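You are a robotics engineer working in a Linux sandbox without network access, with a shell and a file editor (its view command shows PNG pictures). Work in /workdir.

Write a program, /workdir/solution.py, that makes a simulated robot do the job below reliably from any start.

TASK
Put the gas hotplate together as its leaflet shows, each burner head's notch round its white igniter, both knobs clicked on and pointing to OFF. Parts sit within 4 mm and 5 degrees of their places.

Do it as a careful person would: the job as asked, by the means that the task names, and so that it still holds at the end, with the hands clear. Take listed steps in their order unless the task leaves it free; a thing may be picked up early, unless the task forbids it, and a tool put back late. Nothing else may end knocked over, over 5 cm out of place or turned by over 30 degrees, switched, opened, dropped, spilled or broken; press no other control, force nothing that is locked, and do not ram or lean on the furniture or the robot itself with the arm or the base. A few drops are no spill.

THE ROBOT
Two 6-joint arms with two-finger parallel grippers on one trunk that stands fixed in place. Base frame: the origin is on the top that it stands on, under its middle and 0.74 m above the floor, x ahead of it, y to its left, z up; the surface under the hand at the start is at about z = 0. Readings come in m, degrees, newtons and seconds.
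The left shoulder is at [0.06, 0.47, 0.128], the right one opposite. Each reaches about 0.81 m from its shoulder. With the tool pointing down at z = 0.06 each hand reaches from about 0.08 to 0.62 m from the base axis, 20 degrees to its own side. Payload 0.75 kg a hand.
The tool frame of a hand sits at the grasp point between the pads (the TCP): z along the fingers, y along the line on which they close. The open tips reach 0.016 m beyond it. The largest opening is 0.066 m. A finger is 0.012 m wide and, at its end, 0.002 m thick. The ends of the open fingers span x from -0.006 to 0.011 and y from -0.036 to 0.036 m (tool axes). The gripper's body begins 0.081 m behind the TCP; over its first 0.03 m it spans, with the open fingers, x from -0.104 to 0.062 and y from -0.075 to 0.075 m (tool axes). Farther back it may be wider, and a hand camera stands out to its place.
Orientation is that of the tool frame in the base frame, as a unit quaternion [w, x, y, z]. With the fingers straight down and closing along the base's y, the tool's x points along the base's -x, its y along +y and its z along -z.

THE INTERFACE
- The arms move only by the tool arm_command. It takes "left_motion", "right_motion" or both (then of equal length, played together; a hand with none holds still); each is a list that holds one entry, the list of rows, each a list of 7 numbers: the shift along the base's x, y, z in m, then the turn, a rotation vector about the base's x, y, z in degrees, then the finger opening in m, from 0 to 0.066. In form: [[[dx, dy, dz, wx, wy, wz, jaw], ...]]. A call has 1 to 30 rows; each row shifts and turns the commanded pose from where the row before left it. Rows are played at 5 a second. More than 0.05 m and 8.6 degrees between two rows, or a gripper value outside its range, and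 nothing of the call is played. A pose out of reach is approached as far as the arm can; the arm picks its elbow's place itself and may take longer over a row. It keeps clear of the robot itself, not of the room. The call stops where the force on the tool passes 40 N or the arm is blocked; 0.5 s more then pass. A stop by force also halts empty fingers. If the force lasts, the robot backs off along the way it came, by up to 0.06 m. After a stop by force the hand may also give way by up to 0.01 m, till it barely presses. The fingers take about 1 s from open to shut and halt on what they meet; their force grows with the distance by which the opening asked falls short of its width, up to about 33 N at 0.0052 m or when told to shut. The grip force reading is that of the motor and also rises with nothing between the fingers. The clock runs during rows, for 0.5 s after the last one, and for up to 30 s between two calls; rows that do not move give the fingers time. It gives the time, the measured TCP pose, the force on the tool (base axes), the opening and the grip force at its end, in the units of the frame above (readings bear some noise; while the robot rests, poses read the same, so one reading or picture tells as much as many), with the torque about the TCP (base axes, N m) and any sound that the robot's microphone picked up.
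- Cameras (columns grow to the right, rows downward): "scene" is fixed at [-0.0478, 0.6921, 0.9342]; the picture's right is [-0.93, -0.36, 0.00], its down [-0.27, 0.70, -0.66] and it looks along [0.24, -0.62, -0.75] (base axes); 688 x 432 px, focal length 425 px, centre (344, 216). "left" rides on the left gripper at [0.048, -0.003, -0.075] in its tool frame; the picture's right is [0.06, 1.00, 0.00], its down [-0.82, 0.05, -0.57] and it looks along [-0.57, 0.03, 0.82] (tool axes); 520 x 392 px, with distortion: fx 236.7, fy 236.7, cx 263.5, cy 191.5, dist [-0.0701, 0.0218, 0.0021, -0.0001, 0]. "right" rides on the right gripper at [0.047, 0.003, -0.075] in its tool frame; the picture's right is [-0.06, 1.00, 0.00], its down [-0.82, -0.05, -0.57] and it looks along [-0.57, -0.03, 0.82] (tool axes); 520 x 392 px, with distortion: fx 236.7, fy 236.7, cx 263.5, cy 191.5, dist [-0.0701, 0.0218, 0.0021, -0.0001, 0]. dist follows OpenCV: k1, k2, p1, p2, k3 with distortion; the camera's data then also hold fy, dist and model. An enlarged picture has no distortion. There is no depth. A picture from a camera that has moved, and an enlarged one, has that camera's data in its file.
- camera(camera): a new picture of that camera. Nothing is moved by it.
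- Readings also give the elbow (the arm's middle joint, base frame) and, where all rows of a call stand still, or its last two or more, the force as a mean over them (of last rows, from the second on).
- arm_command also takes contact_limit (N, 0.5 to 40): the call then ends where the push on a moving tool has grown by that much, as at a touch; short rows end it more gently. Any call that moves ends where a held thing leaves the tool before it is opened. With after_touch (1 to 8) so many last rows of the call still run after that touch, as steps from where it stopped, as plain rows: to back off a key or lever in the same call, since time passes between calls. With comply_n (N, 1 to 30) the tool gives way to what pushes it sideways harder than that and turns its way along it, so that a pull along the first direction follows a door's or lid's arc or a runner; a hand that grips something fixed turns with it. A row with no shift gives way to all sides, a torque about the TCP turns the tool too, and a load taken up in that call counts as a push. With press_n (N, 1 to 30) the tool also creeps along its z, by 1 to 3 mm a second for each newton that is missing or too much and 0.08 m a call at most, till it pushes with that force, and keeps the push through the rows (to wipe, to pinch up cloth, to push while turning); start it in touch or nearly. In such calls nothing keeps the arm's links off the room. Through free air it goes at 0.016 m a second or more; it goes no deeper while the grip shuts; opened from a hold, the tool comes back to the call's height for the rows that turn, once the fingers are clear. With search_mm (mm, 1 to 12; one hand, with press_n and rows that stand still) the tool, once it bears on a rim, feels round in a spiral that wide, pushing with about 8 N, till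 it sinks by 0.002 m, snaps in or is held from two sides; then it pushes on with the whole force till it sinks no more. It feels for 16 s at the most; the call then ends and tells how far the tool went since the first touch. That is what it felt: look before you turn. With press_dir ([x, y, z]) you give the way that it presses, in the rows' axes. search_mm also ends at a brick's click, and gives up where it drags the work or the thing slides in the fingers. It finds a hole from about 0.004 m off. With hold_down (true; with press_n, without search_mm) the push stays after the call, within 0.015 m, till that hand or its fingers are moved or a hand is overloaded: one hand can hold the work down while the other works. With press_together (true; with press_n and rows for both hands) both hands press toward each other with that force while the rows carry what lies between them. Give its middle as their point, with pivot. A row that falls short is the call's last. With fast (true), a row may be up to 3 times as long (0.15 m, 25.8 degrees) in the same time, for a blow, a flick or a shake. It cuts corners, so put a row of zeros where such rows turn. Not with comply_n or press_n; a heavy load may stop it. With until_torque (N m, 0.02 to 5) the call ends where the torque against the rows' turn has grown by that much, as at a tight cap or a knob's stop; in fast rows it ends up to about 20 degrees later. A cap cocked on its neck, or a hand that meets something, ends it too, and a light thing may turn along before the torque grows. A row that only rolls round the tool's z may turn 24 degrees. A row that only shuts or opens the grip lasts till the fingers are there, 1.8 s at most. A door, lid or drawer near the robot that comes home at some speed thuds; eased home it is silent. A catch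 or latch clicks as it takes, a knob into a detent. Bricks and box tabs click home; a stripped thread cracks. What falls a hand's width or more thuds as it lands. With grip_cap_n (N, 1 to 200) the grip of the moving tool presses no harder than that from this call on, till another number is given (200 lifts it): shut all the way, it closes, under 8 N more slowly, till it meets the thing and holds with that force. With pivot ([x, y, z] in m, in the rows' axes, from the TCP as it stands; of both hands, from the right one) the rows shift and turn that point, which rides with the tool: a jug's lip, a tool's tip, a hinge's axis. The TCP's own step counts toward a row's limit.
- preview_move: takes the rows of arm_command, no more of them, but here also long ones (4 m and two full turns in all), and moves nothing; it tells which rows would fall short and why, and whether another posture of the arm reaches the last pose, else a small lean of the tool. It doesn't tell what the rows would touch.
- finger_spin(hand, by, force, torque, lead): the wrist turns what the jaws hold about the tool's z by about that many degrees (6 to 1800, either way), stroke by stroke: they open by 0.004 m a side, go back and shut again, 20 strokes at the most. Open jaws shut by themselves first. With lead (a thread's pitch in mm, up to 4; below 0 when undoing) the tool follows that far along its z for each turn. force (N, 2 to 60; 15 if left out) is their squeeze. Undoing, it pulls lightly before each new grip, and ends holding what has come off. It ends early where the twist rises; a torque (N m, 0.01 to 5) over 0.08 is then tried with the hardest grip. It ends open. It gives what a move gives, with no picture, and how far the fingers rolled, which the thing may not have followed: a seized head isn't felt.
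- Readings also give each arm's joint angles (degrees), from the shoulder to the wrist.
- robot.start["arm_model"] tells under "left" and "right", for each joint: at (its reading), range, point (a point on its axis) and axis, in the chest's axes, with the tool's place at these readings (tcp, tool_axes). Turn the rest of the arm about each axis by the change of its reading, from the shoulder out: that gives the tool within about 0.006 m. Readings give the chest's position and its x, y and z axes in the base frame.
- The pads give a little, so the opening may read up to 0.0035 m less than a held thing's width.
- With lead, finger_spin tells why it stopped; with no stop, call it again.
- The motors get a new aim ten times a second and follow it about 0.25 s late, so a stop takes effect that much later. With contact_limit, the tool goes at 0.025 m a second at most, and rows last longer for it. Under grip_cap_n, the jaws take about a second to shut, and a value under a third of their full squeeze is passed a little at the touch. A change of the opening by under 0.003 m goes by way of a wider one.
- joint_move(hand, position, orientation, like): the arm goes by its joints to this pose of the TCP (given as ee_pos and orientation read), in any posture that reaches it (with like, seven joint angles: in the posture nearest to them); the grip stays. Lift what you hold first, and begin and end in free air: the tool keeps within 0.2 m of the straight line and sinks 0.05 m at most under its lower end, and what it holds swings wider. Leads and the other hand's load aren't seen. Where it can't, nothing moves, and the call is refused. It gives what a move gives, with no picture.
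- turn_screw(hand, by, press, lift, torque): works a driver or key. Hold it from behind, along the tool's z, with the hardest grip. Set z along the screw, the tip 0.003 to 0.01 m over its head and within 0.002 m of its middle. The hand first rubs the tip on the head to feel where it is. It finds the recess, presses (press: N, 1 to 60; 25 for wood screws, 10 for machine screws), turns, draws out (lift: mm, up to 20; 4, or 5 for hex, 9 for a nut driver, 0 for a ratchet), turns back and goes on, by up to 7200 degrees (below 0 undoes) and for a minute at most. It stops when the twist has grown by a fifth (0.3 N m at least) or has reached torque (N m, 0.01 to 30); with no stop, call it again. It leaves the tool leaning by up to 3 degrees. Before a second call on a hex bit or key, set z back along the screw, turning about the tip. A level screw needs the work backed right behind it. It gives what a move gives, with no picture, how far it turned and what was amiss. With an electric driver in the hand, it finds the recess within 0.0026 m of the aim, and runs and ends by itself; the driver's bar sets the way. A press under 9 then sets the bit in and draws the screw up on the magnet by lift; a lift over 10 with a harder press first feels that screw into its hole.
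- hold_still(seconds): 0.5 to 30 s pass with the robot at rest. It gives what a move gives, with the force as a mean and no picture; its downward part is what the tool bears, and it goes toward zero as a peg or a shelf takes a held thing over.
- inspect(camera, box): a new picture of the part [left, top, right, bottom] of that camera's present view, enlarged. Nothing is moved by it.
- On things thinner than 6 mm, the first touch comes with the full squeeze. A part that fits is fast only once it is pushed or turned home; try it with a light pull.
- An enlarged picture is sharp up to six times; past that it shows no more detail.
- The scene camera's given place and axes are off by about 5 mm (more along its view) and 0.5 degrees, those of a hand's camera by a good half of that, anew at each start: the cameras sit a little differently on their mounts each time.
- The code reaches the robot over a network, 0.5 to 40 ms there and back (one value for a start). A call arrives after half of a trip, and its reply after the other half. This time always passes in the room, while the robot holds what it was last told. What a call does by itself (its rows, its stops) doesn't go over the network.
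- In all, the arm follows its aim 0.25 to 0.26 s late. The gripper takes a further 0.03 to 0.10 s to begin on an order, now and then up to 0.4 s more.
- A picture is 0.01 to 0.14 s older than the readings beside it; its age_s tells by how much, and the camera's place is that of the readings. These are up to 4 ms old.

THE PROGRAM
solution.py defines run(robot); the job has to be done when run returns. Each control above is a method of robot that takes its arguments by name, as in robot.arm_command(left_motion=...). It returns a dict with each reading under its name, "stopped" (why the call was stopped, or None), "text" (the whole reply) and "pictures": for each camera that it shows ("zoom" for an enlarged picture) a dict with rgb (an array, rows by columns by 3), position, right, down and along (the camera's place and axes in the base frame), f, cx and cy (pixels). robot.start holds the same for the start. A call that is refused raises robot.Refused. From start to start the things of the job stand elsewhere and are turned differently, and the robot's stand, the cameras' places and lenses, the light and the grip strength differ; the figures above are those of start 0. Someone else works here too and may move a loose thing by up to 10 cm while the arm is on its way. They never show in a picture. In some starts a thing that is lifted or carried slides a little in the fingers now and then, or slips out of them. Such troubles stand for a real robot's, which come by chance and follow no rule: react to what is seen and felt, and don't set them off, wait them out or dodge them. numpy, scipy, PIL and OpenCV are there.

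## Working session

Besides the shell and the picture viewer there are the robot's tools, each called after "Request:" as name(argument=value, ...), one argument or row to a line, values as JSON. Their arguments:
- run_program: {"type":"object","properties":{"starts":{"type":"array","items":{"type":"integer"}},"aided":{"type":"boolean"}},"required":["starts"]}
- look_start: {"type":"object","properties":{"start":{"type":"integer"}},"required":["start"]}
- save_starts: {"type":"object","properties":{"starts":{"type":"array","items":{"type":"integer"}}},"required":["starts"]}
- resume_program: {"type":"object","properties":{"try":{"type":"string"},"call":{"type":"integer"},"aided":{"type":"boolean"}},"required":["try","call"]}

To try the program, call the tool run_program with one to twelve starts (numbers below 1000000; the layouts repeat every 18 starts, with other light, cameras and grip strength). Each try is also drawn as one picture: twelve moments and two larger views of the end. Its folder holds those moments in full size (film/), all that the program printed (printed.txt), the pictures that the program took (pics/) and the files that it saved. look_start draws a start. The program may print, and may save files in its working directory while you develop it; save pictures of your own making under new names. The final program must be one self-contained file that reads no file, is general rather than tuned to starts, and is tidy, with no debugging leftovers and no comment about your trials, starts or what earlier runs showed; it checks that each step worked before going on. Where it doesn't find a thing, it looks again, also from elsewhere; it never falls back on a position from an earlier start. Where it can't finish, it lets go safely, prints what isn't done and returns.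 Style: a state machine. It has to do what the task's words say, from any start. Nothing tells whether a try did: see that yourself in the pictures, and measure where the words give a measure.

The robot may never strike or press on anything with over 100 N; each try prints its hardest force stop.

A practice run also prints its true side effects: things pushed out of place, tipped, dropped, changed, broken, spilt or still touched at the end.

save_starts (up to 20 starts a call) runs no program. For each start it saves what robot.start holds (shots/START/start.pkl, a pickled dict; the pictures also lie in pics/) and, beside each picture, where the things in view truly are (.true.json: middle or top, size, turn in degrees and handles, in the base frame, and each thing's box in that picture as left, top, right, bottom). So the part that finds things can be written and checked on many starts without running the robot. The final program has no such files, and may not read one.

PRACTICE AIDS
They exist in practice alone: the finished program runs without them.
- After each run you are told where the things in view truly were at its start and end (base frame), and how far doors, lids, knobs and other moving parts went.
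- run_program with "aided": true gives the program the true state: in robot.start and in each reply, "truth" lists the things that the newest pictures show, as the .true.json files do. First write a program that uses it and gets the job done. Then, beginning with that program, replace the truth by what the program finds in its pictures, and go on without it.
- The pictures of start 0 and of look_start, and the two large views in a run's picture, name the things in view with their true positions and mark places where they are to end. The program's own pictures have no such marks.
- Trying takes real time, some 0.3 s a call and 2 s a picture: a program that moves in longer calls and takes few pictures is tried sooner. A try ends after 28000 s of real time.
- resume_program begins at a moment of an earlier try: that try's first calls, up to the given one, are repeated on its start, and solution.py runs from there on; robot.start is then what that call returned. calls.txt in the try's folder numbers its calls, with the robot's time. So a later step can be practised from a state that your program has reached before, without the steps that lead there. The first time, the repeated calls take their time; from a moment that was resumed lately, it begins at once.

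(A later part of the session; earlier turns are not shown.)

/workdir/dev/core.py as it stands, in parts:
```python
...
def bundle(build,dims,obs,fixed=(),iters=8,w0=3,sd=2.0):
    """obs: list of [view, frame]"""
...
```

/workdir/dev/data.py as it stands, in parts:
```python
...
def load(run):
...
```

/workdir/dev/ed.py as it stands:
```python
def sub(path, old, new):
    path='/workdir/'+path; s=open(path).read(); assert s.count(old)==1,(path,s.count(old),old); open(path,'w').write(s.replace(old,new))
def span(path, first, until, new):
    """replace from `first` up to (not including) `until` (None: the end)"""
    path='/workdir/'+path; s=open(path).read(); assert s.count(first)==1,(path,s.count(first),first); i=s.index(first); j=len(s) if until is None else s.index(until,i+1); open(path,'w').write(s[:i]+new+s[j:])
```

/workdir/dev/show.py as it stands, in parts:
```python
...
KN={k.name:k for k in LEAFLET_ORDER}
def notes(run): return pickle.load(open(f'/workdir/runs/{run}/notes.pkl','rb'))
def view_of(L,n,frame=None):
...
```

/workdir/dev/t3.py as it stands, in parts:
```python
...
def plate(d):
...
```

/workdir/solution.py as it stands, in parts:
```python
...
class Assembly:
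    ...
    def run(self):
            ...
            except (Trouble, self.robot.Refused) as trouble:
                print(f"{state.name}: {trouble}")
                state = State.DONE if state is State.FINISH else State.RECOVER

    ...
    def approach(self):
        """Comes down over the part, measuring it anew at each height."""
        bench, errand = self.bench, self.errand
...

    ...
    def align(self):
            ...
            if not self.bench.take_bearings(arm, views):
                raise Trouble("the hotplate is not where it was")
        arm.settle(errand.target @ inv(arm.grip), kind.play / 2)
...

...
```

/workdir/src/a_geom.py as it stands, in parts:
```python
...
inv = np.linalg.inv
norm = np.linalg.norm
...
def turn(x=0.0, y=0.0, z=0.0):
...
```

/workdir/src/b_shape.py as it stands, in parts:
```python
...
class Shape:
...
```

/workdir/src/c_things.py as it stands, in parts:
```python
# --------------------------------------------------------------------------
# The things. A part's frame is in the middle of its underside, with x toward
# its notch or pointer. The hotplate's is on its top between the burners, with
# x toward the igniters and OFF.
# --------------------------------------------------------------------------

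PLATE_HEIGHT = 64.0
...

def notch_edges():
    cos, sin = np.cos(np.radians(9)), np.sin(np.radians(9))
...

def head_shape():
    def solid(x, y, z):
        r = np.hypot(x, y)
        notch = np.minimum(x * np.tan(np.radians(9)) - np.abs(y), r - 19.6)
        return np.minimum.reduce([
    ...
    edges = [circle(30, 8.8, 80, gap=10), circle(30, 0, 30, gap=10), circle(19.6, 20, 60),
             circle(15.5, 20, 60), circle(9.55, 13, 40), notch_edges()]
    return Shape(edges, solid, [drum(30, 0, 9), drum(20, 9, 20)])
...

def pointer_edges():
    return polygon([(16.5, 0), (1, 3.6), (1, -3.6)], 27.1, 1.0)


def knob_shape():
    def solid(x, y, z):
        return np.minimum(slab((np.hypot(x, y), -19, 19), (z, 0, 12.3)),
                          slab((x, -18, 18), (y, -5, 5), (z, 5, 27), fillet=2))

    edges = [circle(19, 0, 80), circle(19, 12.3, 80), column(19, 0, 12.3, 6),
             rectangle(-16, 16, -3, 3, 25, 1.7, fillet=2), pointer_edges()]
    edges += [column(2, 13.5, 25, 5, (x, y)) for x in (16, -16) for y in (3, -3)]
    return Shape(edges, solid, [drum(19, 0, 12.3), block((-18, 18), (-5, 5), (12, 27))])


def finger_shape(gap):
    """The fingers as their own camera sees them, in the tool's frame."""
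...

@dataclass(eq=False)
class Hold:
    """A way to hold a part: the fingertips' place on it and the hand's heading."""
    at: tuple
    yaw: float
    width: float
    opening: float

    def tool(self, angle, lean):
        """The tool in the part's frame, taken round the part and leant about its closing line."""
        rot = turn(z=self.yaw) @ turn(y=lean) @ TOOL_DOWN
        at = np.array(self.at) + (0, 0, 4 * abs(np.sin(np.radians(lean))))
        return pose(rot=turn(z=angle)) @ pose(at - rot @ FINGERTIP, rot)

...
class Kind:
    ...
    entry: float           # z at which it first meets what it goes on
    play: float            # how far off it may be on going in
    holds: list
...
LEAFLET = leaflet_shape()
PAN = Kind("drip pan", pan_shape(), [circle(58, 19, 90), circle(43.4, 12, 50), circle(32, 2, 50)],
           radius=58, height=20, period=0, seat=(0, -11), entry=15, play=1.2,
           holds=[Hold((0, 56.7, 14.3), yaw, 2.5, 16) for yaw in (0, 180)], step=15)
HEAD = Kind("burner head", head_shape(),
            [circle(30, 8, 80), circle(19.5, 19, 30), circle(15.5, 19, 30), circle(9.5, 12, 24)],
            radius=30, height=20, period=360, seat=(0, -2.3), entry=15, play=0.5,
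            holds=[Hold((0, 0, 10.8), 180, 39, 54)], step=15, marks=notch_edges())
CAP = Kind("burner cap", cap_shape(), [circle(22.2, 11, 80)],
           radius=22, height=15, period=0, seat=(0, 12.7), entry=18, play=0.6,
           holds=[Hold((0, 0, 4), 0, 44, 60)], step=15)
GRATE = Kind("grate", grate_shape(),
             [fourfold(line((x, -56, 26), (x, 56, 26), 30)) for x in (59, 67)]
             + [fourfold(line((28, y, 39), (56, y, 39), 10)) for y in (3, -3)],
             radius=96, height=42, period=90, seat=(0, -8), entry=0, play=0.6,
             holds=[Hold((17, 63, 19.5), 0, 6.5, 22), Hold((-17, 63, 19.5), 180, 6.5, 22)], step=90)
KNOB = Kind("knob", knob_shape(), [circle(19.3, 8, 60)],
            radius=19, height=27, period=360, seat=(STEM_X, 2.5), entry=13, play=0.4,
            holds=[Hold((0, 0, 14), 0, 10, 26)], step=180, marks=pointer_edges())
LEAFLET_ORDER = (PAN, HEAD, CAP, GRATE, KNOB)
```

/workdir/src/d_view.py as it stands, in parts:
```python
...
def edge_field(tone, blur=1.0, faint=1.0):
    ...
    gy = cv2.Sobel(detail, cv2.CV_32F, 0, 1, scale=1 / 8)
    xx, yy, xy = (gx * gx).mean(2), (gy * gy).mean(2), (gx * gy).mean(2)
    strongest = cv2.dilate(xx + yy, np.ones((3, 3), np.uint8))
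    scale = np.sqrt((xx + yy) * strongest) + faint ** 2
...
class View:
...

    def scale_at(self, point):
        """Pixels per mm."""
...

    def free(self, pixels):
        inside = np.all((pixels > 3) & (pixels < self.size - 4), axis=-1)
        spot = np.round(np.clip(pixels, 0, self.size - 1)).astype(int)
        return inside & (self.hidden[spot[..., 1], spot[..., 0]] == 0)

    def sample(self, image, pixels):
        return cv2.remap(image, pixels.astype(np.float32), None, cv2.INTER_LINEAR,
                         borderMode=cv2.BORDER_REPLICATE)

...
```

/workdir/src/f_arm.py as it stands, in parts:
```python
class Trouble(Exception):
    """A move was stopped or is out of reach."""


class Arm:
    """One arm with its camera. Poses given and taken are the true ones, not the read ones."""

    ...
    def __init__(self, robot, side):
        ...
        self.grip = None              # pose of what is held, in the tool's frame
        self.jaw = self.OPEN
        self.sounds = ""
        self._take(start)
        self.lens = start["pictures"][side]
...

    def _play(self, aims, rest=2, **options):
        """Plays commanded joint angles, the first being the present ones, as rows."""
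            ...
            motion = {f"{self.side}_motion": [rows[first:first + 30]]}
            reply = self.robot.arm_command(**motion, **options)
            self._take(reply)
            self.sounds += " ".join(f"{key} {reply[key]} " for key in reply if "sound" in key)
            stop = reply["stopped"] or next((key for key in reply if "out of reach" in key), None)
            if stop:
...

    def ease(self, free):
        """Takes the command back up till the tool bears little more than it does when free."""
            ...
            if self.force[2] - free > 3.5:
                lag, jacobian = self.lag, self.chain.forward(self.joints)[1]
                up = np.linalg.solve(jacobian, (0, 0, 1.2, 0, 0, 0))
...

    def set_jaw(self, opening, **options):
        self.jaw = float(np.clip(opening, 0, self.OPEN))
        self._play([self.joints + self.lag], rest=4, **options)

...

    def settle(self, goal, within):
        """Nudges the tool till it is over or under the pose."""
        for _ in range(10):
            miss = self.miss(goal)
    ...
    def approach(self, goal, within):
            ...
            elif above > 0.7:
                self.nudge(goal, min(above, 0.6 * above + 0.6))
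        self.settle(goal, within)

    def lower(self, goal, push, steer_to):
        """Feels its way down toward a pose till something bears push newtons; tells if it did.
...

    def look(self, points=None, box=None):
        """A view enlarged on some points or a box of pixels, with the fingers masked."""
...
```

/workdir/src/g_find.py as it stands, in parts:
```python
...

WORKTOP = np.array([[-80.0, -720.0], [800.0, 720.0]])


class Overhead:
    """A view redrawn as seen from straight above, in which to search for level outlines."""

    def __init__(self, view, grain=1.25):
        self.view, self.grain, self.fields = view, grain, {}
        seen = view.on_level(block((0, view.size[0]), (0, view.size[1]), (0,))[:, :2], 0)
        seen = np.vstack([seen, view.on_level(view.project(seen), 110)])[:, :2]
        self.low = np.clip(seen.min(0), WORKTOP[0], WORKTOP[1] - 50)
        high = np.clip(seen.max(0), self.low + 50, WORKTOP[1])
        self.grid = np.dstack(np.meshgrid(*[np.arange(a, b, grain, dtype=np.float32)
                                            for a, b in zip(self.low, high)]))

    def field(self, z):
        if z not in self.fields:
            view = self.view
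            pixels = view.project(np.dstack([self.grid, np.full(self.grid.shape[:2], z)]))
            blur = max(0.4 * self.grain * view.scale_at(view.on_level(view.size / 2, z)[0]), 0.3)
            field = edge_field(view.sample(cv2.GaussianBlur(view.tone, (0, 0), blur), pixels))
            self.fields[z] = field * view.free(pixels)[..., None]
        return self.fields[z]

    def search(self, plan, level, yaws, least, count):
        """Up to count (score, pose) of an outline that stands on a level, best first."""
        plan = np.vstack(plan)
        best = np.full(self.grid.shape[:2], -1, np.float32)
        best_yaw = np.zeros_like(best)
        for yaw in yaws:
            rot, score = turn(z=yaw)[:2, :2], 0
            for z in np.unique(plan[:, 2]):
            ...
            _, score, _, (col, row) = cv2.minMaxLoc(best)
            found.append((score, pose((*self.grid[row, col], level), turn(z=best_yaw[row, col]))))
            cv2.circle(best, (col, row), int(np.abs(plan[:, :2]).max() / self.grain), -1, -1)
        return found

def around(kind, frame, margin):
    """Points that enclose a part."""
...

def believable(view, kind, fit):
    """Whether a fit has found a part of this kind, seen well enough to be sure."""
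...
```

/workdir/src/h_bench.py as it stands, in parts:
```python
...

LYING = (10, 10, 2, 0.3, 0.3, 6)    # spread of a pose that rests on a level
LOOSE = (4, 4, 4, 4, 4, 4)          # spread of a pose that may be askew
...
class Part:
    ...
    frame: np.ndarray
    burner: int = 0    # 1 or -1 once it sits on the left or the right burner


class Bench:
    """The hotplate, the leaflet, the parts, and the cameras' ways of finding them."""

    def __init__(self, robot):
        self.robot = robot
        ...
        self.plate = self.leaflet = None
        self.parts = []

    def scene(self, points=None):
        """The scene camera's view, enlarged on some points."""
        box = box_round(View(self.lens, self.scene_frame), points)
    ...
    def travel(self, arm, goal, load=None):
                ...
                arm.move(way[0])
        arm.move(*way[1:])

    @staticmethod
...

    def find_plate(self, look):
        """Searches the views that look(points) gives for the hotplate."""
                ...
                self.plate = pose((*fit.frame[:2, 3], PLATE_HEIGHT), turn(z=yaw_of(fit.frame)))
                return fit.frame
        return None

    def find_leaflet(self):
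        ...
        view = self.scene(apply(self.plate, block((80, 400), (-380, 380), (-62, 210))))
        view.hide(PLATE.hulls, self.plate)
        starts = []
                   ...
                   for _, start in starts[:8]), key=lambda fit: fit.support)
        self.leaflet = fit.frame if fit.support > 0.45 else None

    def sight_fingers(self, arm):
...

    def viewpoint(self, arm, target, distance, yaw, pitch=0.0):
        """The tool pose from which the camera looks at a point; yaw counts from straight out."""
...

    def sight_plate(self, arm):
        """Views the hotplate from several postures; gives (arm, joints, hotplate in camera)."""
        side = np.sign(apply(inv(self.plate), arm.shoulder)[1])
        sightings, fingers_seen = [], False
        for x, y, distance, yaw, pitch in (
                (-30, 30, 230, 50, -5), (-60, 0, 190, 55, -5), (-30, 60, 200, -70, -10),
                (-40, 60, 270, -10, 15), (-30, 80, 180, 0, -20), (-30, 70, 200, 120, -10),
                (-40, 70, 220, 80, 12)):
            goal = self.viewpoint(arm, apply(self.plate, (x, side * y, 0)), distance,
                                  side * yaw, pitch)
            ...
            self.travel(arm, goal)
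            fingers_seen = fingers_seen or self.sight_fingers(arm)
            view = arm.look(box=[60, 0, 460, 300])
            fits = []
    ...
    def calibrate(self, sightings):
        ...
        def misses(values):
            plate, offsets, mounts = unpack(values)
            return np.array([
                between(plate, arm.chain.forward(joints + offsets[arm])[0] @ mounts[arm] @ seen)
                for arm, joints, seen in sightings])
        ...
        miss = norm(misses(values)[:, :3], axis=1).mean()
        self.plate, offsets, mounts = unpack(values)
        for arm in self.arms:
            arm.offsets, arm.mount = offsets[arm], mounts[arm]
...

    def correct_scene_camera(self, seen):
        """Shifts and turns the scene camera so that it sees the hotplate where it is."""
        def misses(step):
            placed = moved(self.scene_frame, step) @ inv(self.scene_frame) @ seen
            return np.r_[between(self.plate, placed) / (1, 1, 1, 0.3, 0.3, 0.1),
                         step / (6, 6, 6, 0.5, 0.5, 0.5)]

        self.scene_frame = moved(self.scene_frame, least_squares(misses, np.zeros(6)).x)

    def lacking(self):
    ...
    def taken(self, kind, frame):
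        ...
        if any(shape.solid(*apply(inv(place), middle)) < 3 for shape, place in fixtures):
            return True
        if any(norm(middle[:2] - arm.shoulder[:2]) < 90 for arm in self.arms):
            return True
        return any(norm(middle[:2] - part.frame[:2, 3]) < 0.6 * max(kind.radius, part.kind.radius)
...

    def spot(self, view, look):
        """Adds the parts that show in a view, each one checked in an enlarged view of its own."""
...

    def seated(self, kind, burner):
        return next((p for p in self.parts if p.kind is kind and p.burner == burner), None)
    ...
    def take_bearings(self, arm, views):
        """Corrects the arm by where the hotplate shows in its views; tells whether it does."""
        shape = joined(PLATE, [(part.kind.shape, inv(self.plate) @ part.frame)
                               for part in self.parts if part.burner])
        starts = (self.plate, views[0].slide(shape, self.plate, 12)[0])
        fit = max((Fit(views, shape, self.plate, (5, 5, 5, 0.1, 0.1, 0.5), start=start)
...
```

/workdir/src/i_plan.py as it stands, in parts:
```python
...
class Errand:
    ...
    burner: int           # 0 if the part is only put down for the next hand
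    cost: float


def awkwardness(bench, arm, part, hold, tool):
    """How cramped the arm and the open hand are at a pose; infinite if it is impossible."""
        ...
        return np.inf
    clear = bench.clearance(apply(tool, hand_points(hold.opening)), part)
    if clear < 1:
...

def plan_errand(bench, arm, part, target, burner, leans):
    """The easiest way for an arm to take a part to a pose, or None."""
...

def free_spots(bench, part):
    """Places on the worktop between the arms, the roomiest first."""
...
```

View /workdir/pics/m1.png

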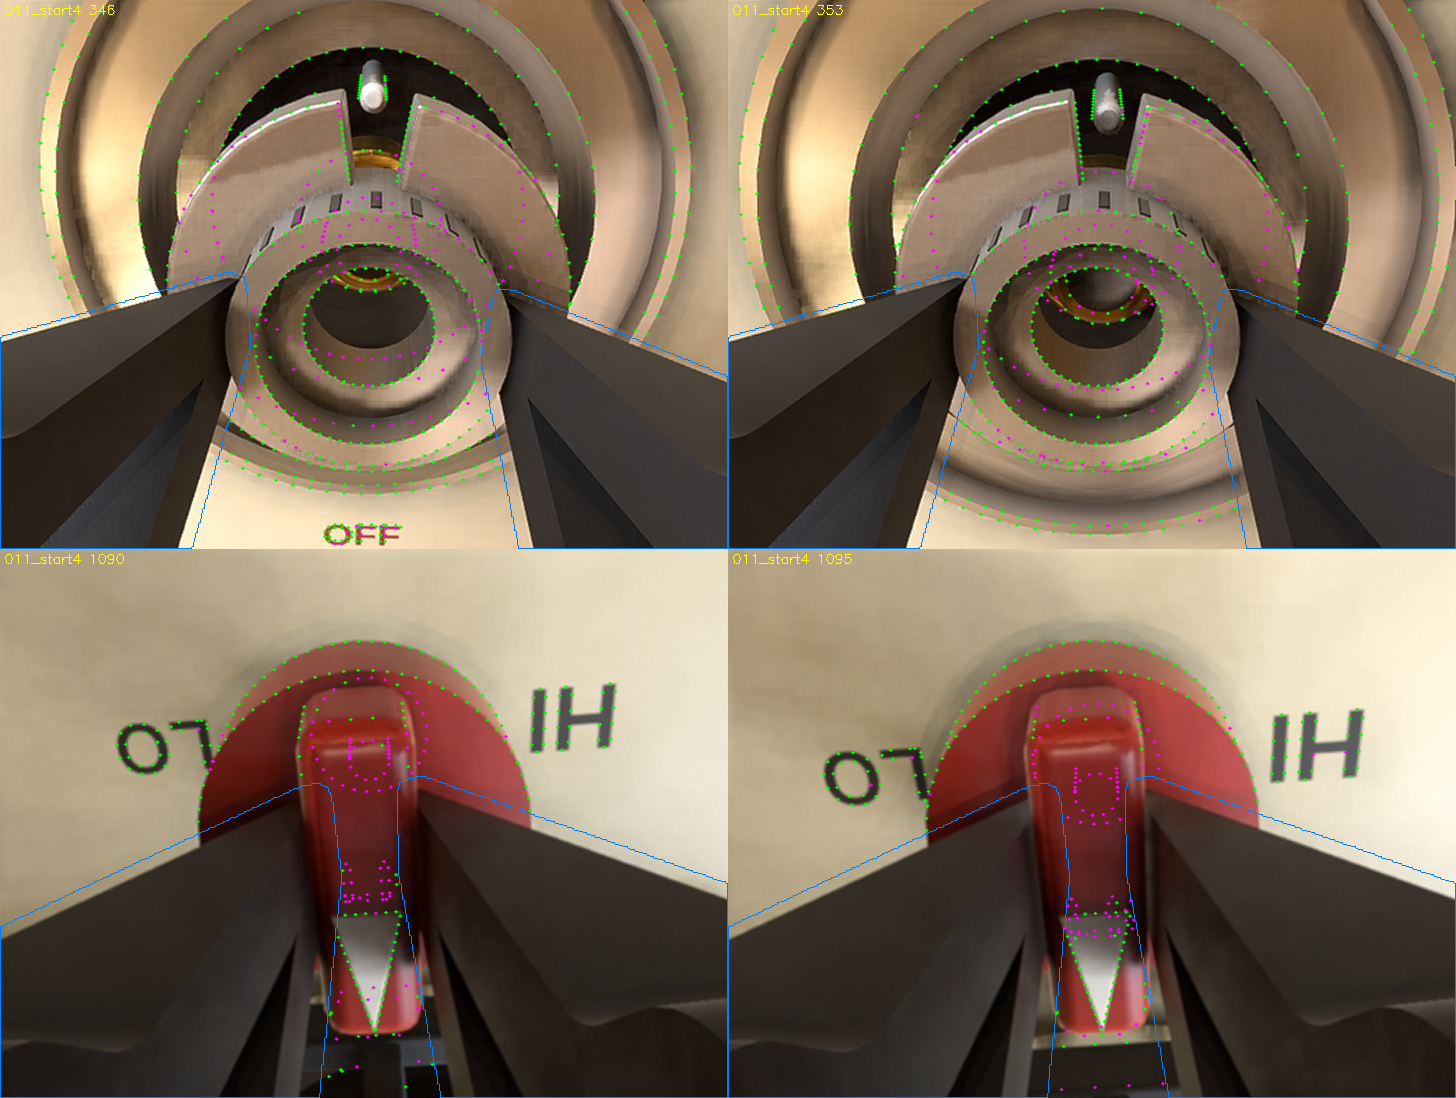

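```bash
cd /workdir/dev; cat remeasure.py; python3 - <<'E'
from show import *
# rectify the notch onto the plane z=9 / z=0 of the head, and the pointer onto z=27
ims=[]
for run,ns in (('011_start4',[346,329,378,1090,1062,1141]),):
    L,P=load(run); N=notes(run)
    M=[m for m in N if m['what']=='measure' and m['kind'] in('burner head','knob') and m['support']>.85]
    for kind,z,x0,x1,pick in (('burner head',9,16,33,(4,6,9,12)),('knob',27.1,-1,20,(3,5,8,10))):
        for m in np.array([m for m in M if m['kind']==kind])[list(pick)]:
            v=view_of(L,m['view'],m['frame']); res=(x1-x0)/340
            X,Y=np.meshgrid(np.arange(x1,x0,-res)[:340],(np.arange(340)-170)*-res,indexing='ij')
            im=v.sample(v.rgb,v.project(apply(m['out'],np.dstack([X,Y,X*0+z]))))[:,:,::-1].copy()
            for x in range(x0,x1):
                for y in range(-8,9):
                    cv2.circle(im,(int(170-y/res),int((x1-x)/res)),2 if x%5==0 and y%5==0 else 0,(0,255,0),-1)
            ims.append(im)
cv2.imwrite('/workdir/pics/m1.png',np.vstack([np.hstack(ims[:4]),np.hstack(ims[4:])]))
E
```

```text
from show import *
name=sys.argv[1]
for run in sys.argv[2:]:
    L,P=load(run)
    for m in notes(run):
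        if m['what']=='measure' and name in m['kind']:
            v=view_of(L,m['view'],m['frame']); k=KN[m['kind']]; f=measure(v,k,m['guess'],m['reach'],m['spread'],m['turned'])
            T=[t for t in L[m['view']-1].get('truth',[]) if k.name in t['name']]; c=apply(f.frame,(0,0,k.height/2))
            d=min((c-np.array(t['centre'])*1000 for t in T),key=norm,default=np.full(3,999.))
            if max(f.support,m['support'])>.45: print(run,m['view'],f"{m['support']:.2f} -> {f.support:.2f} n {f.count} tilt {tilt_of(f.frame):.1f}",d.round(1),believable(v,k,f))
```

View /workdir/pics/m1.png

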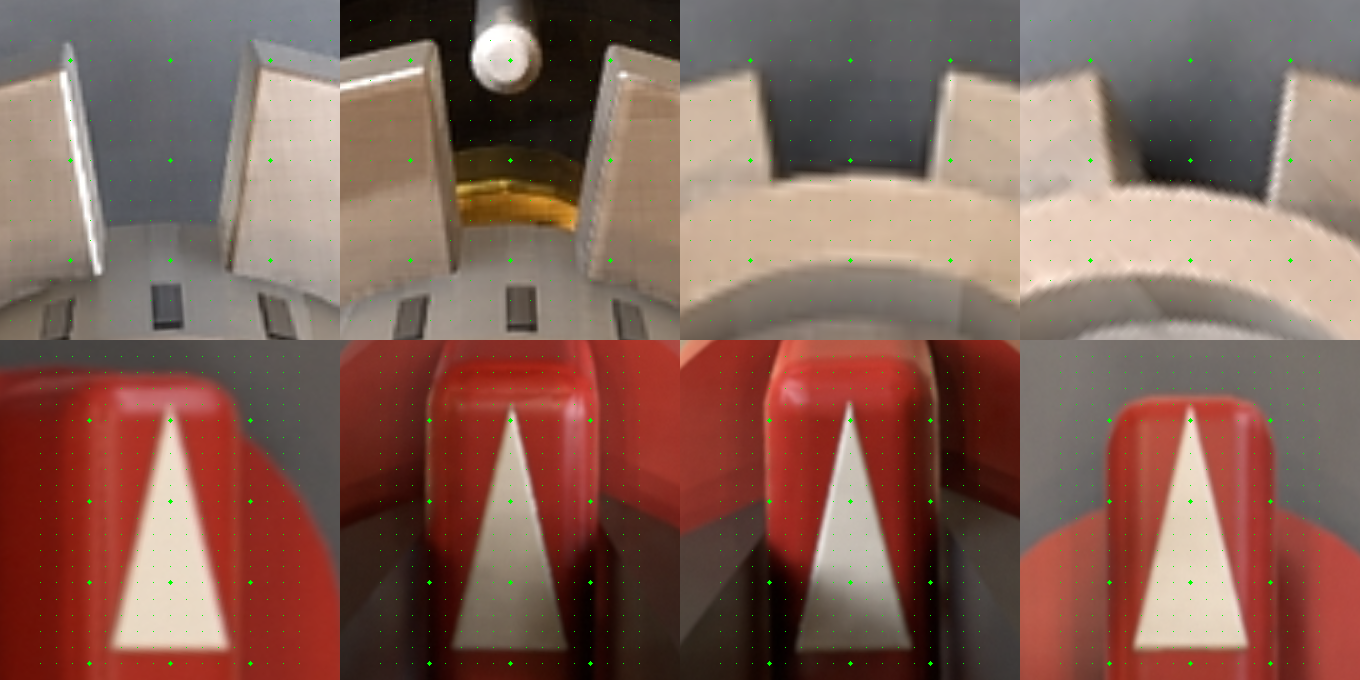

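```bash
cd /workdir/dev; cat > t10.py <<'E'
from show import *
def obs(kind,runs,step=2):
    O=[]
    for run in runs:
        L,P=load(run)
        M=[m for m in notes(run) if m['what']=='measure' and m['kind']==kind and m['support']>.8 and norm(m['frame'][:3,3]-m['out'][:3,3])<160]
        O+=[[view_of(L,m['view'],m['frame']),m['out']] for m in M[::step]]
    return O
def head(d):
    def solid(x,y,z):
        r=np.hypot(x,y); notch=np.minimum(x*np.tan(np.radians(d['a']))-np.abs(y),r-d['rc'])
        return np.minimum.reduce([np.maximum(slab((r,d['rb'],d['R']),(z,0,d['h'])),notch),slab((r,d['ri'],d['rc']),(z,0,d['H'])),slab((r,d['rb'],d['rc']),(z,0,d['f']))])
    c,s=np.cos(np.radians(d['a'])),np.sin(np.radians(d['a']))
    e=[circle(d['R'],d['h'],80,gap=10),circle(d['R'],0,30,gap=10),circle(d['rc'],d['H'],60),circle(d['ri'],d['H'],60),circle(d['rb'],d['f'],40),circle(d['rb'],d['zb'],40)]
    e+=[line((20*c,20*k*s,z),(30*c,30*k*s,z),14) for k in(1,-1) for z in(0,d['h'])]
    return Shape(e,solid,[])
def knob(d):
    def solid(x,y,z): return np.minimum(slab((np.hypot(x,y),-19,d['R']),(z,0,d['h'])),slab((x,-d['L'],d['L']),(y,-d['w'],d['w']),(z,5,d['H']),fillet=d['f']))
    f=d['f'];a=d['L']-f;b=d['w']-f
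    P=np.array([(d['px'],0,d['pz']),(d['pb'],d['pw'],d['pz']),(d['pb'],-d['pw'],d['pz'])])
    Q=np.array([(a,b,0),(-a,b,0),(-a,-b,0),(a,-b,0)])+(0,0,d['H']-f)
    e=[circle(d['R'],0,80),circle(d['R'],d['h'],80),column(d['R'],0,12,6)]+[line(P[i],P[(i+1)%3],n) for i,n in enumerate((15,7,15))]+[line(Q[i],Q[(i+1)%4],n,f) for i,n in enumerate((18,3,18,3))]
    e+=[column(f,13.5,24.5,5,(x,y)) for x in(a,-a) for y in(b,-b)]
    return Shape(e,solid,[])
bundle(head,dict(a=9.8,R=30,h=8.8,rc=19.6,ri=15.5,H=20,rb=9.55,f=13,zb=0),obs('burner head',['011_start4','011_start0','011_start7']),fixed=['R'],w0=1.5)
bundle(knob,dict(R=19,h=12.3,L=18,w=5,H=27,f=2,px=16.2,pb=.85,pw=3.55,pz=27.1),obs('knob',['011_start4','011_start0','011_start7'],1),fixed=['R'],w0=2.5)
E
python3 t10.py
```

```text
a=9.20(0.01) h=8.78(0.07) rc=19.60(0.01) ri=15.54(0.01) H=20.07(0.08) rb=9.59(0.01) f=13.08(0.08) zb=1.09(0.08) support 0.8879164942711667
h=12.73(0.07) L=17.90(0.02) w=5.33(0.01) H=26.72(0.08) f=1.95(0.05) px=16.30(0.05) pb=0.91(0.02) pw=3.56(0.01) pz=27.69(0.09) support 0.948549251261829
```

```bash
cd /workdir/dev; cat > yawtest.py <<'E'
from show import *
for name in sys.argv[1].split(','):
  D=[]
  for run in sys.argv[2:]:
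    L,P=load(run); out=[]
    for m in notes(run):
        if m['what']=='measure' and name in m['kind'] and m['support']>.7 and not m['turned']:
            v=view_of(L,m['view'],m['frame']); k=KN[m['kind']]
            Y=[yaw_of(measure(v,k,m['guess']@pose(rot=turn(z=dz)),m['reach'],m['spread']).frame) for dz in(-2,2)]
            T=[t for t in L[m['view']-1].get('truth',[]) if k.name in t['name']]
            t=min(T,key=lambda t:norm(m['out'][:3,3]-np.array(t['centre'])*1000))
            out.append(wrap(np.array(Y)-t['yaw']-90))
    D+=out
  D=np.array(D); print(name,len(D),'mean',D.mean().round(2),'sd',D.std().round(2),'max',np.sort(np.abs(D).ravel())[-6:],'start dependence',np.sort(np.abs(D[:,0]-D[:,1]))[-8:])
E
python3 yawtest.py head,knob 011_start4 011_start0
python3 - <<'E'
from ed import *
span('src/c_things.py','def notch_edges():','def head_shape','''def notch_edges(z):
    cos, sin = np.cos(np.radians(9.3)), np.sin(np.radians(9.3))
    return np.vstack([line((20 * cos, 20 * s, z), (30 * cos, 30 * s, z), 14) for s in (sin, -sin)])


''')
sub('src/c_things.py','np.tan(np.radians(9))','np.tan(np.radians(9.3))')
sub('src/c_things.py','circle(9.55, 13, 40), notch_edges()]','circle(9.55, 13, 40), circle(9.55, 1, 40),\n             notch_edges(8.8), notch_edges(0)]')
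sub('src/c_things.py','marks=notch_edges())','marks=notch_edges(8.8))')
span('src/c_things.py','def pointer_edges():','def finger_shape','''def pointer_edges():
    return polygon([(16.3, 0), (0.9, 3.55), (0.9, -3.55)], 27.6, 1.0)


def knob_shape():
    def solid(x, y, z):
        return np.minimum(slab((np.hypot(x, y), -19, 19), (z, 0, 12.7)),
                          slab((x, -17.9, 17.9), (y, -5.33, 5.33), (z, 5, 26.7), fillet=2))

    edges = [circle(19, 0, 80), circle(19, 12.7, 80), column(19, 0, 12.7, 6),
             rectangle(-15.9, 15.9, -3.33, 3.33, 24.7, 1.7, fillet=2), pointer_edges()]
    edges += [column(2, 13.5, 24.5, 5, (x, y)) for x in (15.9, -15.9) for y in (3.33, -3.33)]
    return Shape(edges, solid, [drum(19, 0, 12.7), block((-18, 18), (-5.3, 5.3), (12, 27))])


''')
E
python3 yawtest.py head,knob 011_start4 011_start0
```

```text
head 45 mean 0.01 sd 1.42 max [1.94 2.16 2.18 2.29 2.43 9.38] start dependence [2.25 2.56 2.61 2.65 2.67 2.77 2.93 8.87]
knob 21 mean -0.34 sd 0.88 max [1.37 1.39 1.43 1.43 1.8  1.83] start dependence [0.02 0.04 0.06 0.07 0.08 0.43 1.03 1.2 ]
head 45 mean -0.06 sd 0.87 max [1.19 1.19 1.26 1.27 2.07 4.81] start dependence [0.02 0.04 0.04 0.05 0.05 0.26 3.16 5.01]
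knob 21 mean -0.21 sd 0.58 max [1.22 1.22 1.22 1.23 1.3  1.3 ] start dependence [0.01 0.01 0.02 0.02 0.02 0.03 0.04 0.15]
```

```bash
cd /workdir/dev; cp -r ../src /tmp/src_ctx3; python3 - <<'E'
from ed import *
C='src/c_things.py'
span(C,'''    """A way to hold a part: the fingertips''','''        at = np.array(self.at)''','''    """A way to hold a part: the fingertips' place on it and the hand's heading."""
    at: tuple
    yaw: float
    width: float
    opening: float
    cant: float = 0.0    # slope of the closing line

    def tool(self, angle, lean):
        """The tool in the part's frame, taken round the part and leant about its closing line."""
        rot = turn(x=-self.cant) @ turn(z=self.yaw) @ turn(y=lean) @ TOOL_DOWN
''')
sub(C,'''    play: float  ''','''    guided: float          # z from which that guides it
    play: float  ''')
span(C,'PAN = Kind(',None,'''PAN = Kind("drip pan", pan_shape(), [circle(58, 19, 90), circle(43.4, 12, 50), circle(32, 2, 50)],
           radius=58, height=20, period=0, seat=(0, -11), entry=15, guided=-7, play=1.2,
           holds=[Hold((0, 56.7, 14.3), yaw, 2.5, 16) for yaw in (0, 180)], step=15)
HEAD = Kind("burner head", head_shape(),
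            [circle(30, 8, 80), circle(19.5, 19, 30), circle(15.5, 19, 30), circle(9.5, 12, 24)],
            radius=30, height=20, period=360, seat=(0, -2.3), entry=15, guided=7.5, play=0.6,
            holds=[Hold((0, 0, 10.8), 180, 39, 54)], step=15, marks=notch_edges(8.8))
CAP = Kind("burner cap", cap_shape(), [circle(22.2, 11, 80)],
           radius=22, height=15, period=0, seat=(0, 12.8), entry=18, guided=16.5, play=0.6,
           holds=[Hold((0, 0, 4), 0, 44, 60)], step=15)
GRATE = Kind("grate", grate_shape(),
             [fourfold(line((x, -56, 26), (x, 56, 26), 30)) for x in (59, 67)]
             + [fourfold(line((28, y, 39), (56, y, 39), 10)) for y in (3, -3)],
             radius=96, height=42, period=90, seat=(0, -7.5), entry=0, guided=-1.5, play=0.6,
             holds=[Hold((0, 46, 29.6), yaw, 42.4, 56, cant=17) for yaw in (0, 180)], step=90)
KNOB = Kind("knob", knob_shape(), [circle(19.3, 8, 60)],
            radius=19, height=27, period=360, seat=(STEM_X, 1.5), entry=13, guided=11, play=0.5,
            holds=[Hold((0, 0, 14.2), 0, 10.5, 26)], step=180, marks=pointer_edges())
LEAFLET_ORDER = (PAN, HEAD, CAP, GRATE, KNOB)


''')

F='src/f_arm.py'
sub(F,'''"""A move was stopped or is out of reach."""''','''"""A step has not worked."""''')
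sub(F,'''        self.jaw = self.OPEN
        self.sounds = ""
''','''        self.unloaded = None          # upward force on the way down, while nothing bears the tool
        self.jaw = self.OPEN
        self.sounds = ""
''')
sub(F,'''            self.sounds += " ".join(f"{key} {reply[key]} " for key in reply if "sound" in key)
''','''            self.sounds += str(reply.get("heard", ""))
''')
span(F,'    def ease(self, free):','                lag, jacobian','''    def ease(self):
        """Takes the command back up till the tool bears only lightly."""
        for _ in range(10):
            if self.force[2] - self.unloaded > 3.5:
''')
sub(F,'''    def settle(self, goal, within):
        """Nudges the tool till it is over or under the pose."""
        for _ in range(10):''','''    def settle(self, goal, within, nudges=8):
        """Nudges the tool till it is over or under the pose."""
        for _ in range(nudges):''')
sub(F,'''                self.nudge(goal, min(above, 0.6 * above + 0.6))
        self.settle(goal, within)
''','''                self.nudge(goal, min(above, 0.6 * above + 0.6))
        self.settle(goal, within)
        self.unloaded = None
''')
span(F,'    def lower(self','    def look(self','''    def lower(self, goal, push, steer_to=np.inf):
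        """Feels its way down toward a pose till something bears push newtons.

        The tool is steered while it is over steer_to mm above the pose, and is then left to
        whatever guides it.
        """
        if self.unloaded is None:
            self.unloaded = self.force[2]
        sinking = True
        for _ in range(120):
            above, borne = -self.miss(goal)[2], self.force[2] - self.unloaded
            if borne > push + 2 * sinking or above < 0.3:
                break
            drop = min(above, 1.8)
            if above > steer_to and borne < 2.5:
                self.nudge(goal, drop)
            else:
                self.move(raised(self.tool, -drop))
            sinking = above + self.miss(goal)[2] > 0.75 * drop
            if sinking and abs(self.force[2] - self.unloaded) < 3:
                self.unloaded += 0.4 * (self.force[2] - self.unloaded)
        self.ease()

    def rise(self, height, pull=15):
        """Goes straight up, at first by short steps that take up the friction without straying.

        Gives up where the tool stays put under a pull of so many newtons.
        """
        start, done = self.tool, 0.0
        self.unloaded = None
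        for _ in range(25):
            self.move(raised(start, min(1.7 * max(done, 0) + 2, height)))
            before, done = done, self.tool[2, 3] - start[2, 3]
            if done > height - 1.5:
                return
            if done - before < 0.7 and self.force[2] < -pull:
                break
        for _ in range(8):
            if self.force[2] < -4:
                self.move(raised(self.tool, -1))
        raise Stuck("the hand does not come up")

''')
sub(F,'''class Arm:
''','''class Stuck(Trouble):
    """Something holds the hand down."""


class Arm:
''')
sub(F,'''    def _play(self, aims, rest=2, **options):''','''    def _play(self, aims, rest=2):''')
sub(F,'''arm_command(**motion, **options)''','''arm_command(**motion)''')
sub(F,'''    def set_jaw(self, opening, **options):''','''    def set_jaw(self, opening):''')
sub(F,''' rest=4, **options)''',''' rest=4)''')

G='src/g_find.py'
span(G,'WORKTOP = ','    def search(self','''WORKTOP = np.array([[-80.0, -720.0], [800.0, 720.0]])
LYING = (10, 10, 2, 0.3, 0.3, 6)    # spread of a pose that rests on a level
LOOSE = (4, 4, 4, 4, 4, 4)          # spread of a pose that may be askew


class Overhead:
    """A view redrawn as seen square to a plane, in which to search for outlines that lie flat."""

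    def __init__(self, view, grain, plane, low, high):
        self.view, self.grain, self.plane, self.fields = view, grain, plane, {}
        self.grid = np.dstack(np.meshgrid(*[np.arange(a, b, grain, dtype=np.float32)
                                            for a, b in zip(low, high)]))
        scale = view.scale_at(view.on_level(view.size / 2, plane[2, 3])[0])
        self.tone = cv2.GaussianBlur(view.tone, (0, 0), max(0.4 * grain * scale, 0.3))

    @classmethod
    def of_worktop(cls, view, grain):
        seen = view.on_level(block((0, view.size[0]), (0, view.size[1]), (0,))[:, :2], 0)
        seen = np.vstack([seen, view.on_level(view.project(seen), 110)])[:, :2]
        low = np.clip(seen.min(0), WORKTOP[0], WORKTOP[1] - 50)
        return cls(view, grain, np.eye(4), low, np.clip(seen.max(0), low + 50, WORKTOP[1]))

    def field(self, z):
        if z not in self.fields:
            view = self.view
            pixels = view.project_plane(self.plane @ pose((0, 0, z)), self.grid)
            field = edge_field(view.sample(self.tone, pixels))
            self.fields[z] = field * view.free(pixels)[..., None]
        return self.fields[z]

''')
sub(G,'''            found.append((score, pose((*self.grid[row, col], level), turn(z=best_yaw[row, col]))))
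''','''            place = pose((*self.grid[row, col], level), turn(z=best_yaw[row, col]))
            found.append((score, self.plane @ place))
''')
sub(G,'''def around(kind''','''def search_askew(view, kind, near, reach):
    """Poses, the likeliest first, in which a part may lie at any slant and height near a place."""
    grain = min(kind.radius / 15, 2.4)
    half = np.full(2, reach + kind.radius)
    yaws = range(0, 90, 5) if kind is GRATE else (0,)
    found = []
    for slant in range(0, 34 if kind is GRATE else 56, 11):
        for bearing in np.linspace(0, 360, max(slant // 2, 1), endpoint=False):
            plane = pose((*near[:2], 50), turn(z=bearing) @ turn(y=slant))
            overhead = Overhead(view, grain, plane, -half, half)
            depth = 50 + 0.7 * reach * np.sin(np.radians(slant))
            for level in np.arange(-depth, depth, 13).round():
                found += overhead.search(kind.plan, level, yaws, 0.15, 3)
    return [frame for _, frame in sorted(found, key=lambda entry: -entry[0])]


def around(kind''')
sub(G,'''def believable(view''','''def in_place(kind, frame, seat):
    """Whether a part's pose is that of its seat, with some room to spare."""
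    off = frame[:3, 3] - seat[:3, 3]
    twist = wrap(yaw_of(frame) - yaw_of(seat), kind.period) if kind.period else 0
    return norm(off[:2]) < 3.3 and abs(off[2]) < 2.2 and np.hypot(tilt_of(frame), twist) < 4


def believable(view''')
sub('src/d_view.py','''    def scale_at(self''','''    def project_plane(self, plane, grid):
        """The pixels of a grid of (x, y) on a plane."""
        lens = np.array([[self.f, 0, self.centre[0]], [0, self.f, self.centre[1]], [0, 0, 1]])
        scaled = cv2.transform(grid, lens @ (inv(self.frame) @ plane)[:3, [0, 1, 3]])
        return scaled[..., :2] / np.maximum(scaled[..., 2:], 1.0)

    def scale_at(self''')
span('src/d_view.py','    def free(self','    def sample(','''    def free(self, pixels):
        """Which of the pixels are in the picture and not masked."""
        (cols, rows), (width, height) = np.moveaxis(pixels, -1, 0), self.size
        inside = (cols > 3) & (rows > 3) & (cols < width - 4) & (rows < height - 4)
        spot = tuple(np.where(inside, values + 0.5, 0).astype(int) for values in (rows, cols))
        return inside & (self.hidden[spot] == 0)

''')
sub('src/d_view.py','''    xx, yy, xy = (gx * gx).mean(2), (gy * gy).mean(2), (gx * gy).mean(2)
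''','''    xx, yy, xy = (cv2.transform(product, np.full((1, 3), 1 / 3))
                  for product in (gx * gx, gy * gy, gx * gy))
''')

H='src/h_bench.py'
span(H,'LYING = (','@dataclass','')
sub(H,'''        self.parts = []
''','''        self.parts = []
        self.hints = []      # (kind, place) at which a lacking part may be
        self.mishaps = []    # poses of the tool at which something went wrong
''')
sub(H,'''        arm.move(*way[1:])
''','''        arm.move(*way[1:], speed=22 if load else 40)
''')
span(H,'    def find_plate(self','        view.hide(PLATE.hulls','''    def call_on(self, arm):
        """Gives an arm the worktop to itself, and opens its hand."""
        for other in self.arms:
            if other is not arm:
                self.park(other)
        arm.fix, arm.jaw = np.eye(4), arm.OPEN

    def nearest_arms(self, point):
        return sorted(self.arms, key=lambda arm: norm(point[:2] - arm.shoulder[:2]))

    def lookouts(self):
        """Ways to look at the middle of the worktop: the scene camera, then each hand's."""
        yield self.scene
        for arm in self.arms:
            self.call_on(arm)
            self.travel(arm, self.station(arm, 60, 300, 300, 15))
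            yield arm.look

    def hotplate(self):
        """The shape of the hotplate with the parts that sit on it."""
        return joined(PLATE, [(part.kind.shape, inv(self.plate) @ part.frame)
                              for part in self.parts if part.burner])

    def find_plate(self, look):
        """Searches a camera's view for the hotplate; gives its pose as seen, or None."""
        overhead = Overhead.of_worktop(look(), grain=3.5)
        for _, guess in overhead.search(PLATE_PLAN, PLATE_HEIGHT, range(0, 360, 2), 0.15, 2):
            fit = Fit([look(apply(guess, 1.08 * PLATE.hulls[0]))], self.hotplate(), guess,
                      (20, 20, 15, 3, 3, 5), slack=5)
            if fit.support > 0.5 and fit.count > 200:
                self.move_plate(pose((*fit.frame[:2, 3], PLATE_HEIGHT), turn(z=yaw_of(fit.frame))))
                return fit.frame
        return None

    def move_plate(self, frame):
        for part in self.parts:
            if part.burner:
                part.frame = frame @ inv(self.plate) @ part.frame
        self.plate = frame

    def plate_has_moved(self):
        view, shape = self.scene(apply(self.plate, 1.1 * PLATE.hulls[0])), self.hotplate()
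        fit = Fit([view], shape, self.plate, (10, 10, 1, 0.3, 0.3, 2), slack=4)
        shift = norm(between(self.plate, fit.frame)[:2])
        return fit.count > 250 and (fit.support < 0.4 or shift > 9)

    def find_leaflet(self, look):
        """Looks for the board behind the hotplate, so as to keep the hands off it."""
        view = look(apply(self.plate, block((80, 400), (-380, 380), (-62, 210))))
''')
sub(H,'''        self.leaflet = fit.frame if fit.support > 0.45 else None
''','''        if fit.support > 0.45:
            self.leaflet = fit.frame
        return fit.support > 0.45
''')
span(H,'    def viewpoint(self','    def sight_plate','''    def aim(self, arm, target, distance, yaw, pitch):
        """Points a hand's camera at a place, if it can; yaw counts from straight out."""
        rot = turn(z=arm.outward(target) + yaw) @ turn(y=-pitch) @ TOOL_DOWN
        camera = pose(rot=rot) @ arm.mount
        goal = arm.drawn_in(pose(target - distance * camera[:3, 2] - camera[:3, 3], rot), np.inf)
        if arm.room(goal) < 2 or self.clearance(apply(goal, hand_points(arm.OPEN))) < 35:
            return False
        self.travel(arm, goal)
        return True

''')
span(H,'            goal = self.viewpoint(arm, apply','            fingers_seen = fingers_seen or','''            if not self.aim(arm, apply(self.plate, (x, side * y, 0)), distance, side * yaw, pitch):
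                continue
''')
sub(H,'''        sightings, fingers_seen = [], False
''','''        sightings, fingers_seen = [], False
        self.call_on(arm)
''')
sub(H,'''        self.plate, offsets, mounts = unpack(values)
''','''        plate, offsets, mounts = unpack(values)
        self.move_plate(plate)
''')
span(H,'    def correct_scene_camera','        def misses(step)','''    def correct_scene_camera(self):
        """Shifts and turns the scene camera so that it sees the hotplate where it is."""
        view, shape = self.scene(apply(self.plate, 1.15 * PLATE.hulls[0])), self.hotplate()
        start = view.slide(shape, self.plate, 35)[0]
        fit = Fit([view], shape, start, (20, 20, 15, 3, 3, 5), slack=5)

''')
sub(H,'''inv(self.scene_frame) @ seen
''','''inv(self.scene_frame) @ fit.frame
''')
sub(H,'''        self.scene_frame = moved(self.scene_frame, least_squares(misses, np.zeros(6)).x)
''','''        if fit.support > 0.5:
            self.scene_frame = moved(self.scene_frame, least_squares(misses, np.zeros(6)).x)
''')
span(H,'    def spot(self','    def seated(self','''    def rests(self, kind, frame, within):
        """Whether a new part at this pose would lie on something, neither afloat nor sunk in."""
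        if any(part.kind is kind and norm(part.frame[:3, 3] - frame[:3, 3]) < kind.height
               for part in self.parts):
            return False
        points = apply(frame, np.vstack([kind.shape.edges[::3, :3], *kind.shape.hulls]))
        lowest = points[:, 2].min()
        return -within < lowest < 110 and abs(min(lowest, self.clearance(points))) < within

    def add(self, kind, frame):
        self.parts.append(Part(kind, frame))
        self.hints = [(hinted, place) for hinted, place in self.hints
                      if hinted is not kind or norm(place[:2] - frame[:2, 3]) > 60]

    def forget(self, part, place):
        """Takes a part for lost, to be looked for near a place."""
        if part in self.parts:
            self.parts.remove(part)
            self.hints.insert(0, (part.kind, place))

    def spot(self, arm):
        """Adds the parts that a hand sees lying on the worktop, each checked in a close view."""
        view = arm.look()
        view.hide(PLATE.hulls, self.plate)
        overhead = Overhead.of_worktop(view, grain=1.25)
        for kind in (PAN, GRATE, KNOB, HEAD, CAP):
            if kind not in self.lacking():
                continue
            yaws = range(0, 90, 3) if kind is GRATE else (0,)
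            for _, guess in overhead.search(kind.plan, 0, yaws, 0.25, 4):
                if kind not in self.lacking() or self.taken(kind, guess):
                    continue
                if (redness(view, guess) > 0.5) != (kind is KNOB):
                    continue
                close = arm.look(around(kind, guess, 20))
                fit = measure(close, kind, guess, 8, LYING, turned=True)
                if self.taken(kind, fit.frame):
                    continue
                if believable(close, kind, fit):
                    self.add(kind, fit.frame)
                elif fit.support > 0.75 and fit.count > 60:
                    self.hints.append((kind, fit.frame[:3, 3]))

    def spot_askew(self, arm, kind, near, reach=110):
        """Adds a part that a hand sees near a place, lying on or against something."""
        view = arm.look(drum(reach + kind.radius, 0, 90, near[:2]))
        guesses = []
        for guess in search_askew(view, kind, near, reach):
            if len(guesses) < 30 and self.rests(kind, guess, within=14):
                if sum(norm(guess[:3, 3] - other[:3, 3]) < 15 for other in guesses) < 6:
                    guesses.append(guess)
        fits = [measure(view, kind, guess, 5, LOOSE, turned=True) for guess in guesses]
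        fits = [fit for fit in fits if fit.support > 0.5 and self.rests(kind, fit.frame, within=7)]
        for fit in sorted(fits, key=lambda fit: -fit.support * min(fit.count, 120))[:3]:
            close = arm.look(around(kind, fit.frame, 15))
            fit = measure(close, kind, fit.frame, 3, LOOSE, turned=True)
            if believable(close, kind, fit) and self.rests(kind, fit.frame, within=5):
                self.add(kind, fit.frame)
                return

    def sweep(self, arm, stations):
        """Looks down on the worktop from some stations, as long as a part is lacking."""
        for station in stations:
            if self.lacking():
                self.call_on(arm)
                self.travel(arm, self.station(arm, *station))
                self.spot(arm)

    def circle_round(self, place, distance):
        """Takes the nearer hand's camera to up to three sides of a place, yielding at each."""
        arm, sides = self.nearest_arms(place)[0], 0
        self.call_on(arm)
        side = np.sign(arm.shoulder[1])
        for yaw, pitch in ((0, -15), (110, -10), (-70, -10), (55, -5), (-120, -15), (0, 12)):
            if sides < 3 and self.aim(arm, place, distance, side * yaw, pitch):
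                sides += 1
                yield arm

    def follow_hints(self):
        """Looks closely at the places where a lacking part may be."""
        for _ in range(8):
            self.hints = [hint for hint in self.hints if hint[0] in self.lacking()]
            if not self.hints:
                return
            (kind, place), known = self.hints.pop(0), len(self.parts)
            for arm in self.circle_round(np.r_[place[:2], 40], 240):
                self.spot(arm)
                if len(self.parts) == known:
                    self.spot_askew(arm, kind, place)
                if len(self.parts) > known:
                    break
            self.hints = [(hinted, other) for hinted, other in self.hints
                          if hinted is not kind or norm(other[:2] - place[:2]) > 40]

''')
sub(H,'''        shape = joined(PLATE, [(part.kind.shape, inv(self.plate) @ part.frame)
                               for part in self.parts if part.burner])
        starts = (self''','''        shape = self.hotplate()
        starts = (self''')
s=open('/workdir/'+H).read().rstrip('\n')+'''

    def misplaced(self, burner):
        """The parts of a burner that most views of it do not show in their places."""
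        parts = [self.seated(kind, burner) for kind in reversed(LEAFLET_ORDER)]
        votes = {part: 0 for part in parts if part}
        middle = apply(self.plate, (-20, burner * BURNER_Y, 10))
        for arm in self.circle_round(middle, 190) if votes else ():
            if not self.take_bearings(arm, [arm.look(box=AHEAD)]):
                continue
            for count, part in enumerate(votes):
                view = arm.look(around(part.kind, part.frame, 8))
                for above in list(votes)[:count]:
                    view.hide(above.kind.shape.hulls, above.frame, margin=0.5)
                fit = measure(view, part.kind, part.frame, 2, (2, 2, 1, 1, 1, 3))
                if fit.count > 50:
                    right = in_place(part.kind, fit.frame, self.seat(part.kind, burner))
                    votes[part] += 1 if right and fit.support > 0.5 else -1
        return [part for part, vote in votes.items() if vote < 0]


'''
open('/workdir/'+H,'w').write(s.replace('arm.look(box=[60, 0, 460, 300])','arm.look(box=AHEAD)'))
sub(H,'''# --------------------------------------------------------------------------

@dataclass''','''# --------------------------------------------------------------------------

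AHEAD = [60, 0, 460, 300]    # the part of a hand's picture that the fingers leave fairly free


@dataclass''')

I='src/i_plan.py'
sub(I,'''@dataclass(eq=False)
class Errand:''','''CRAMPED = 100    # cost of a hold at which a finger may brush something


@dataclass(eq=False)
class Errand:''')
sub(I,'''    cost: float
''','''    cost: float
    misses: int = 0       # times that the part has not gone in
    setbacks: int = 0
''')
span(I,'    clear = bench.clearance(apply(tool','def plan_errand','''    points = apply(tool, hand_points(hold.opening))
    clear = bench.clearance(points, part)
    if clear < -3 or points[:, 2].min() < 1:
        return np.inf
    slope = abs(abs(np.degrees(np.arcsin(tool[2, 1]))) - hold.cant)
    mishaps = sum(norm(between(tool, mishap)) < 25 for mishap in bench.mishaps)
    return (10 / min(room, 25) + (10 / (min(clear, 25) + 2) if clear > 1 else CRAMPED - 5 * clear)
            + abs(arm.posture(tool)[5]) / 600 + (slope / 15) ** 2 + 1.5 * mishaps)


''')
sub(I,'CRAMPED - 5 * clear)','CRAMPED + 1 - clear)')
span(I,'def free_spots',None,'''def first_roomy(errands):
    """The first errand that leaves the fingers room, or else the easiest of them all."""
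    best = None
    for errand in errands:
        best = easiest([best, errand])
        if best and best.cost < CRAMPED:
            break
    return best


def free_spots(bench, part, arms):
    """The four roomiest places on the worktop that these arms all reach."""
    outline = np.vstack([part.kind.shape.edges[::3, :3], [(0, 0, 5)]])
    outline = np.vstack([outline * (scale, scale, 0.5) for scale in (1.05, 0.6)])
    grain = 1 if len(arms) > 1 else 3
    rated = []
    for at in block(range(84, 480, 6 * grain), range(-480, 481, 10 * grain), (0,)):
        spot = pose(at, bench.plate[:3, :3])
        stretch = max(norm(at[:2] - arm.shoulder[:2]) for arm in arms)
        stretch -= norm(part.kind.holds[0].at[:2])
        away = norm(at - part.frame[:3, 3])
        if 230 < stretch < 560 and away > 30:
            clear = bench.clearance(apply(spot, outline), part)
            if clear > 8:
                rated.append((min(clear, 45) - max(stretch - 490, 0) / 6 - away / 500, spot))
    chosen = []
    for _, spot in sorted(rated, key=lambda entry: -entry[0]):
        if len(chosen) < 4 and all(norm(spot[:2, 3] - other[:2, 3]) > 22 for other in chosen):
            chosen.append(spot)
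    return chosen


def plan_moving(bench, part, burners=()):
    """An errand that puts a part on the worktop, from where it can be taken to these burners."""
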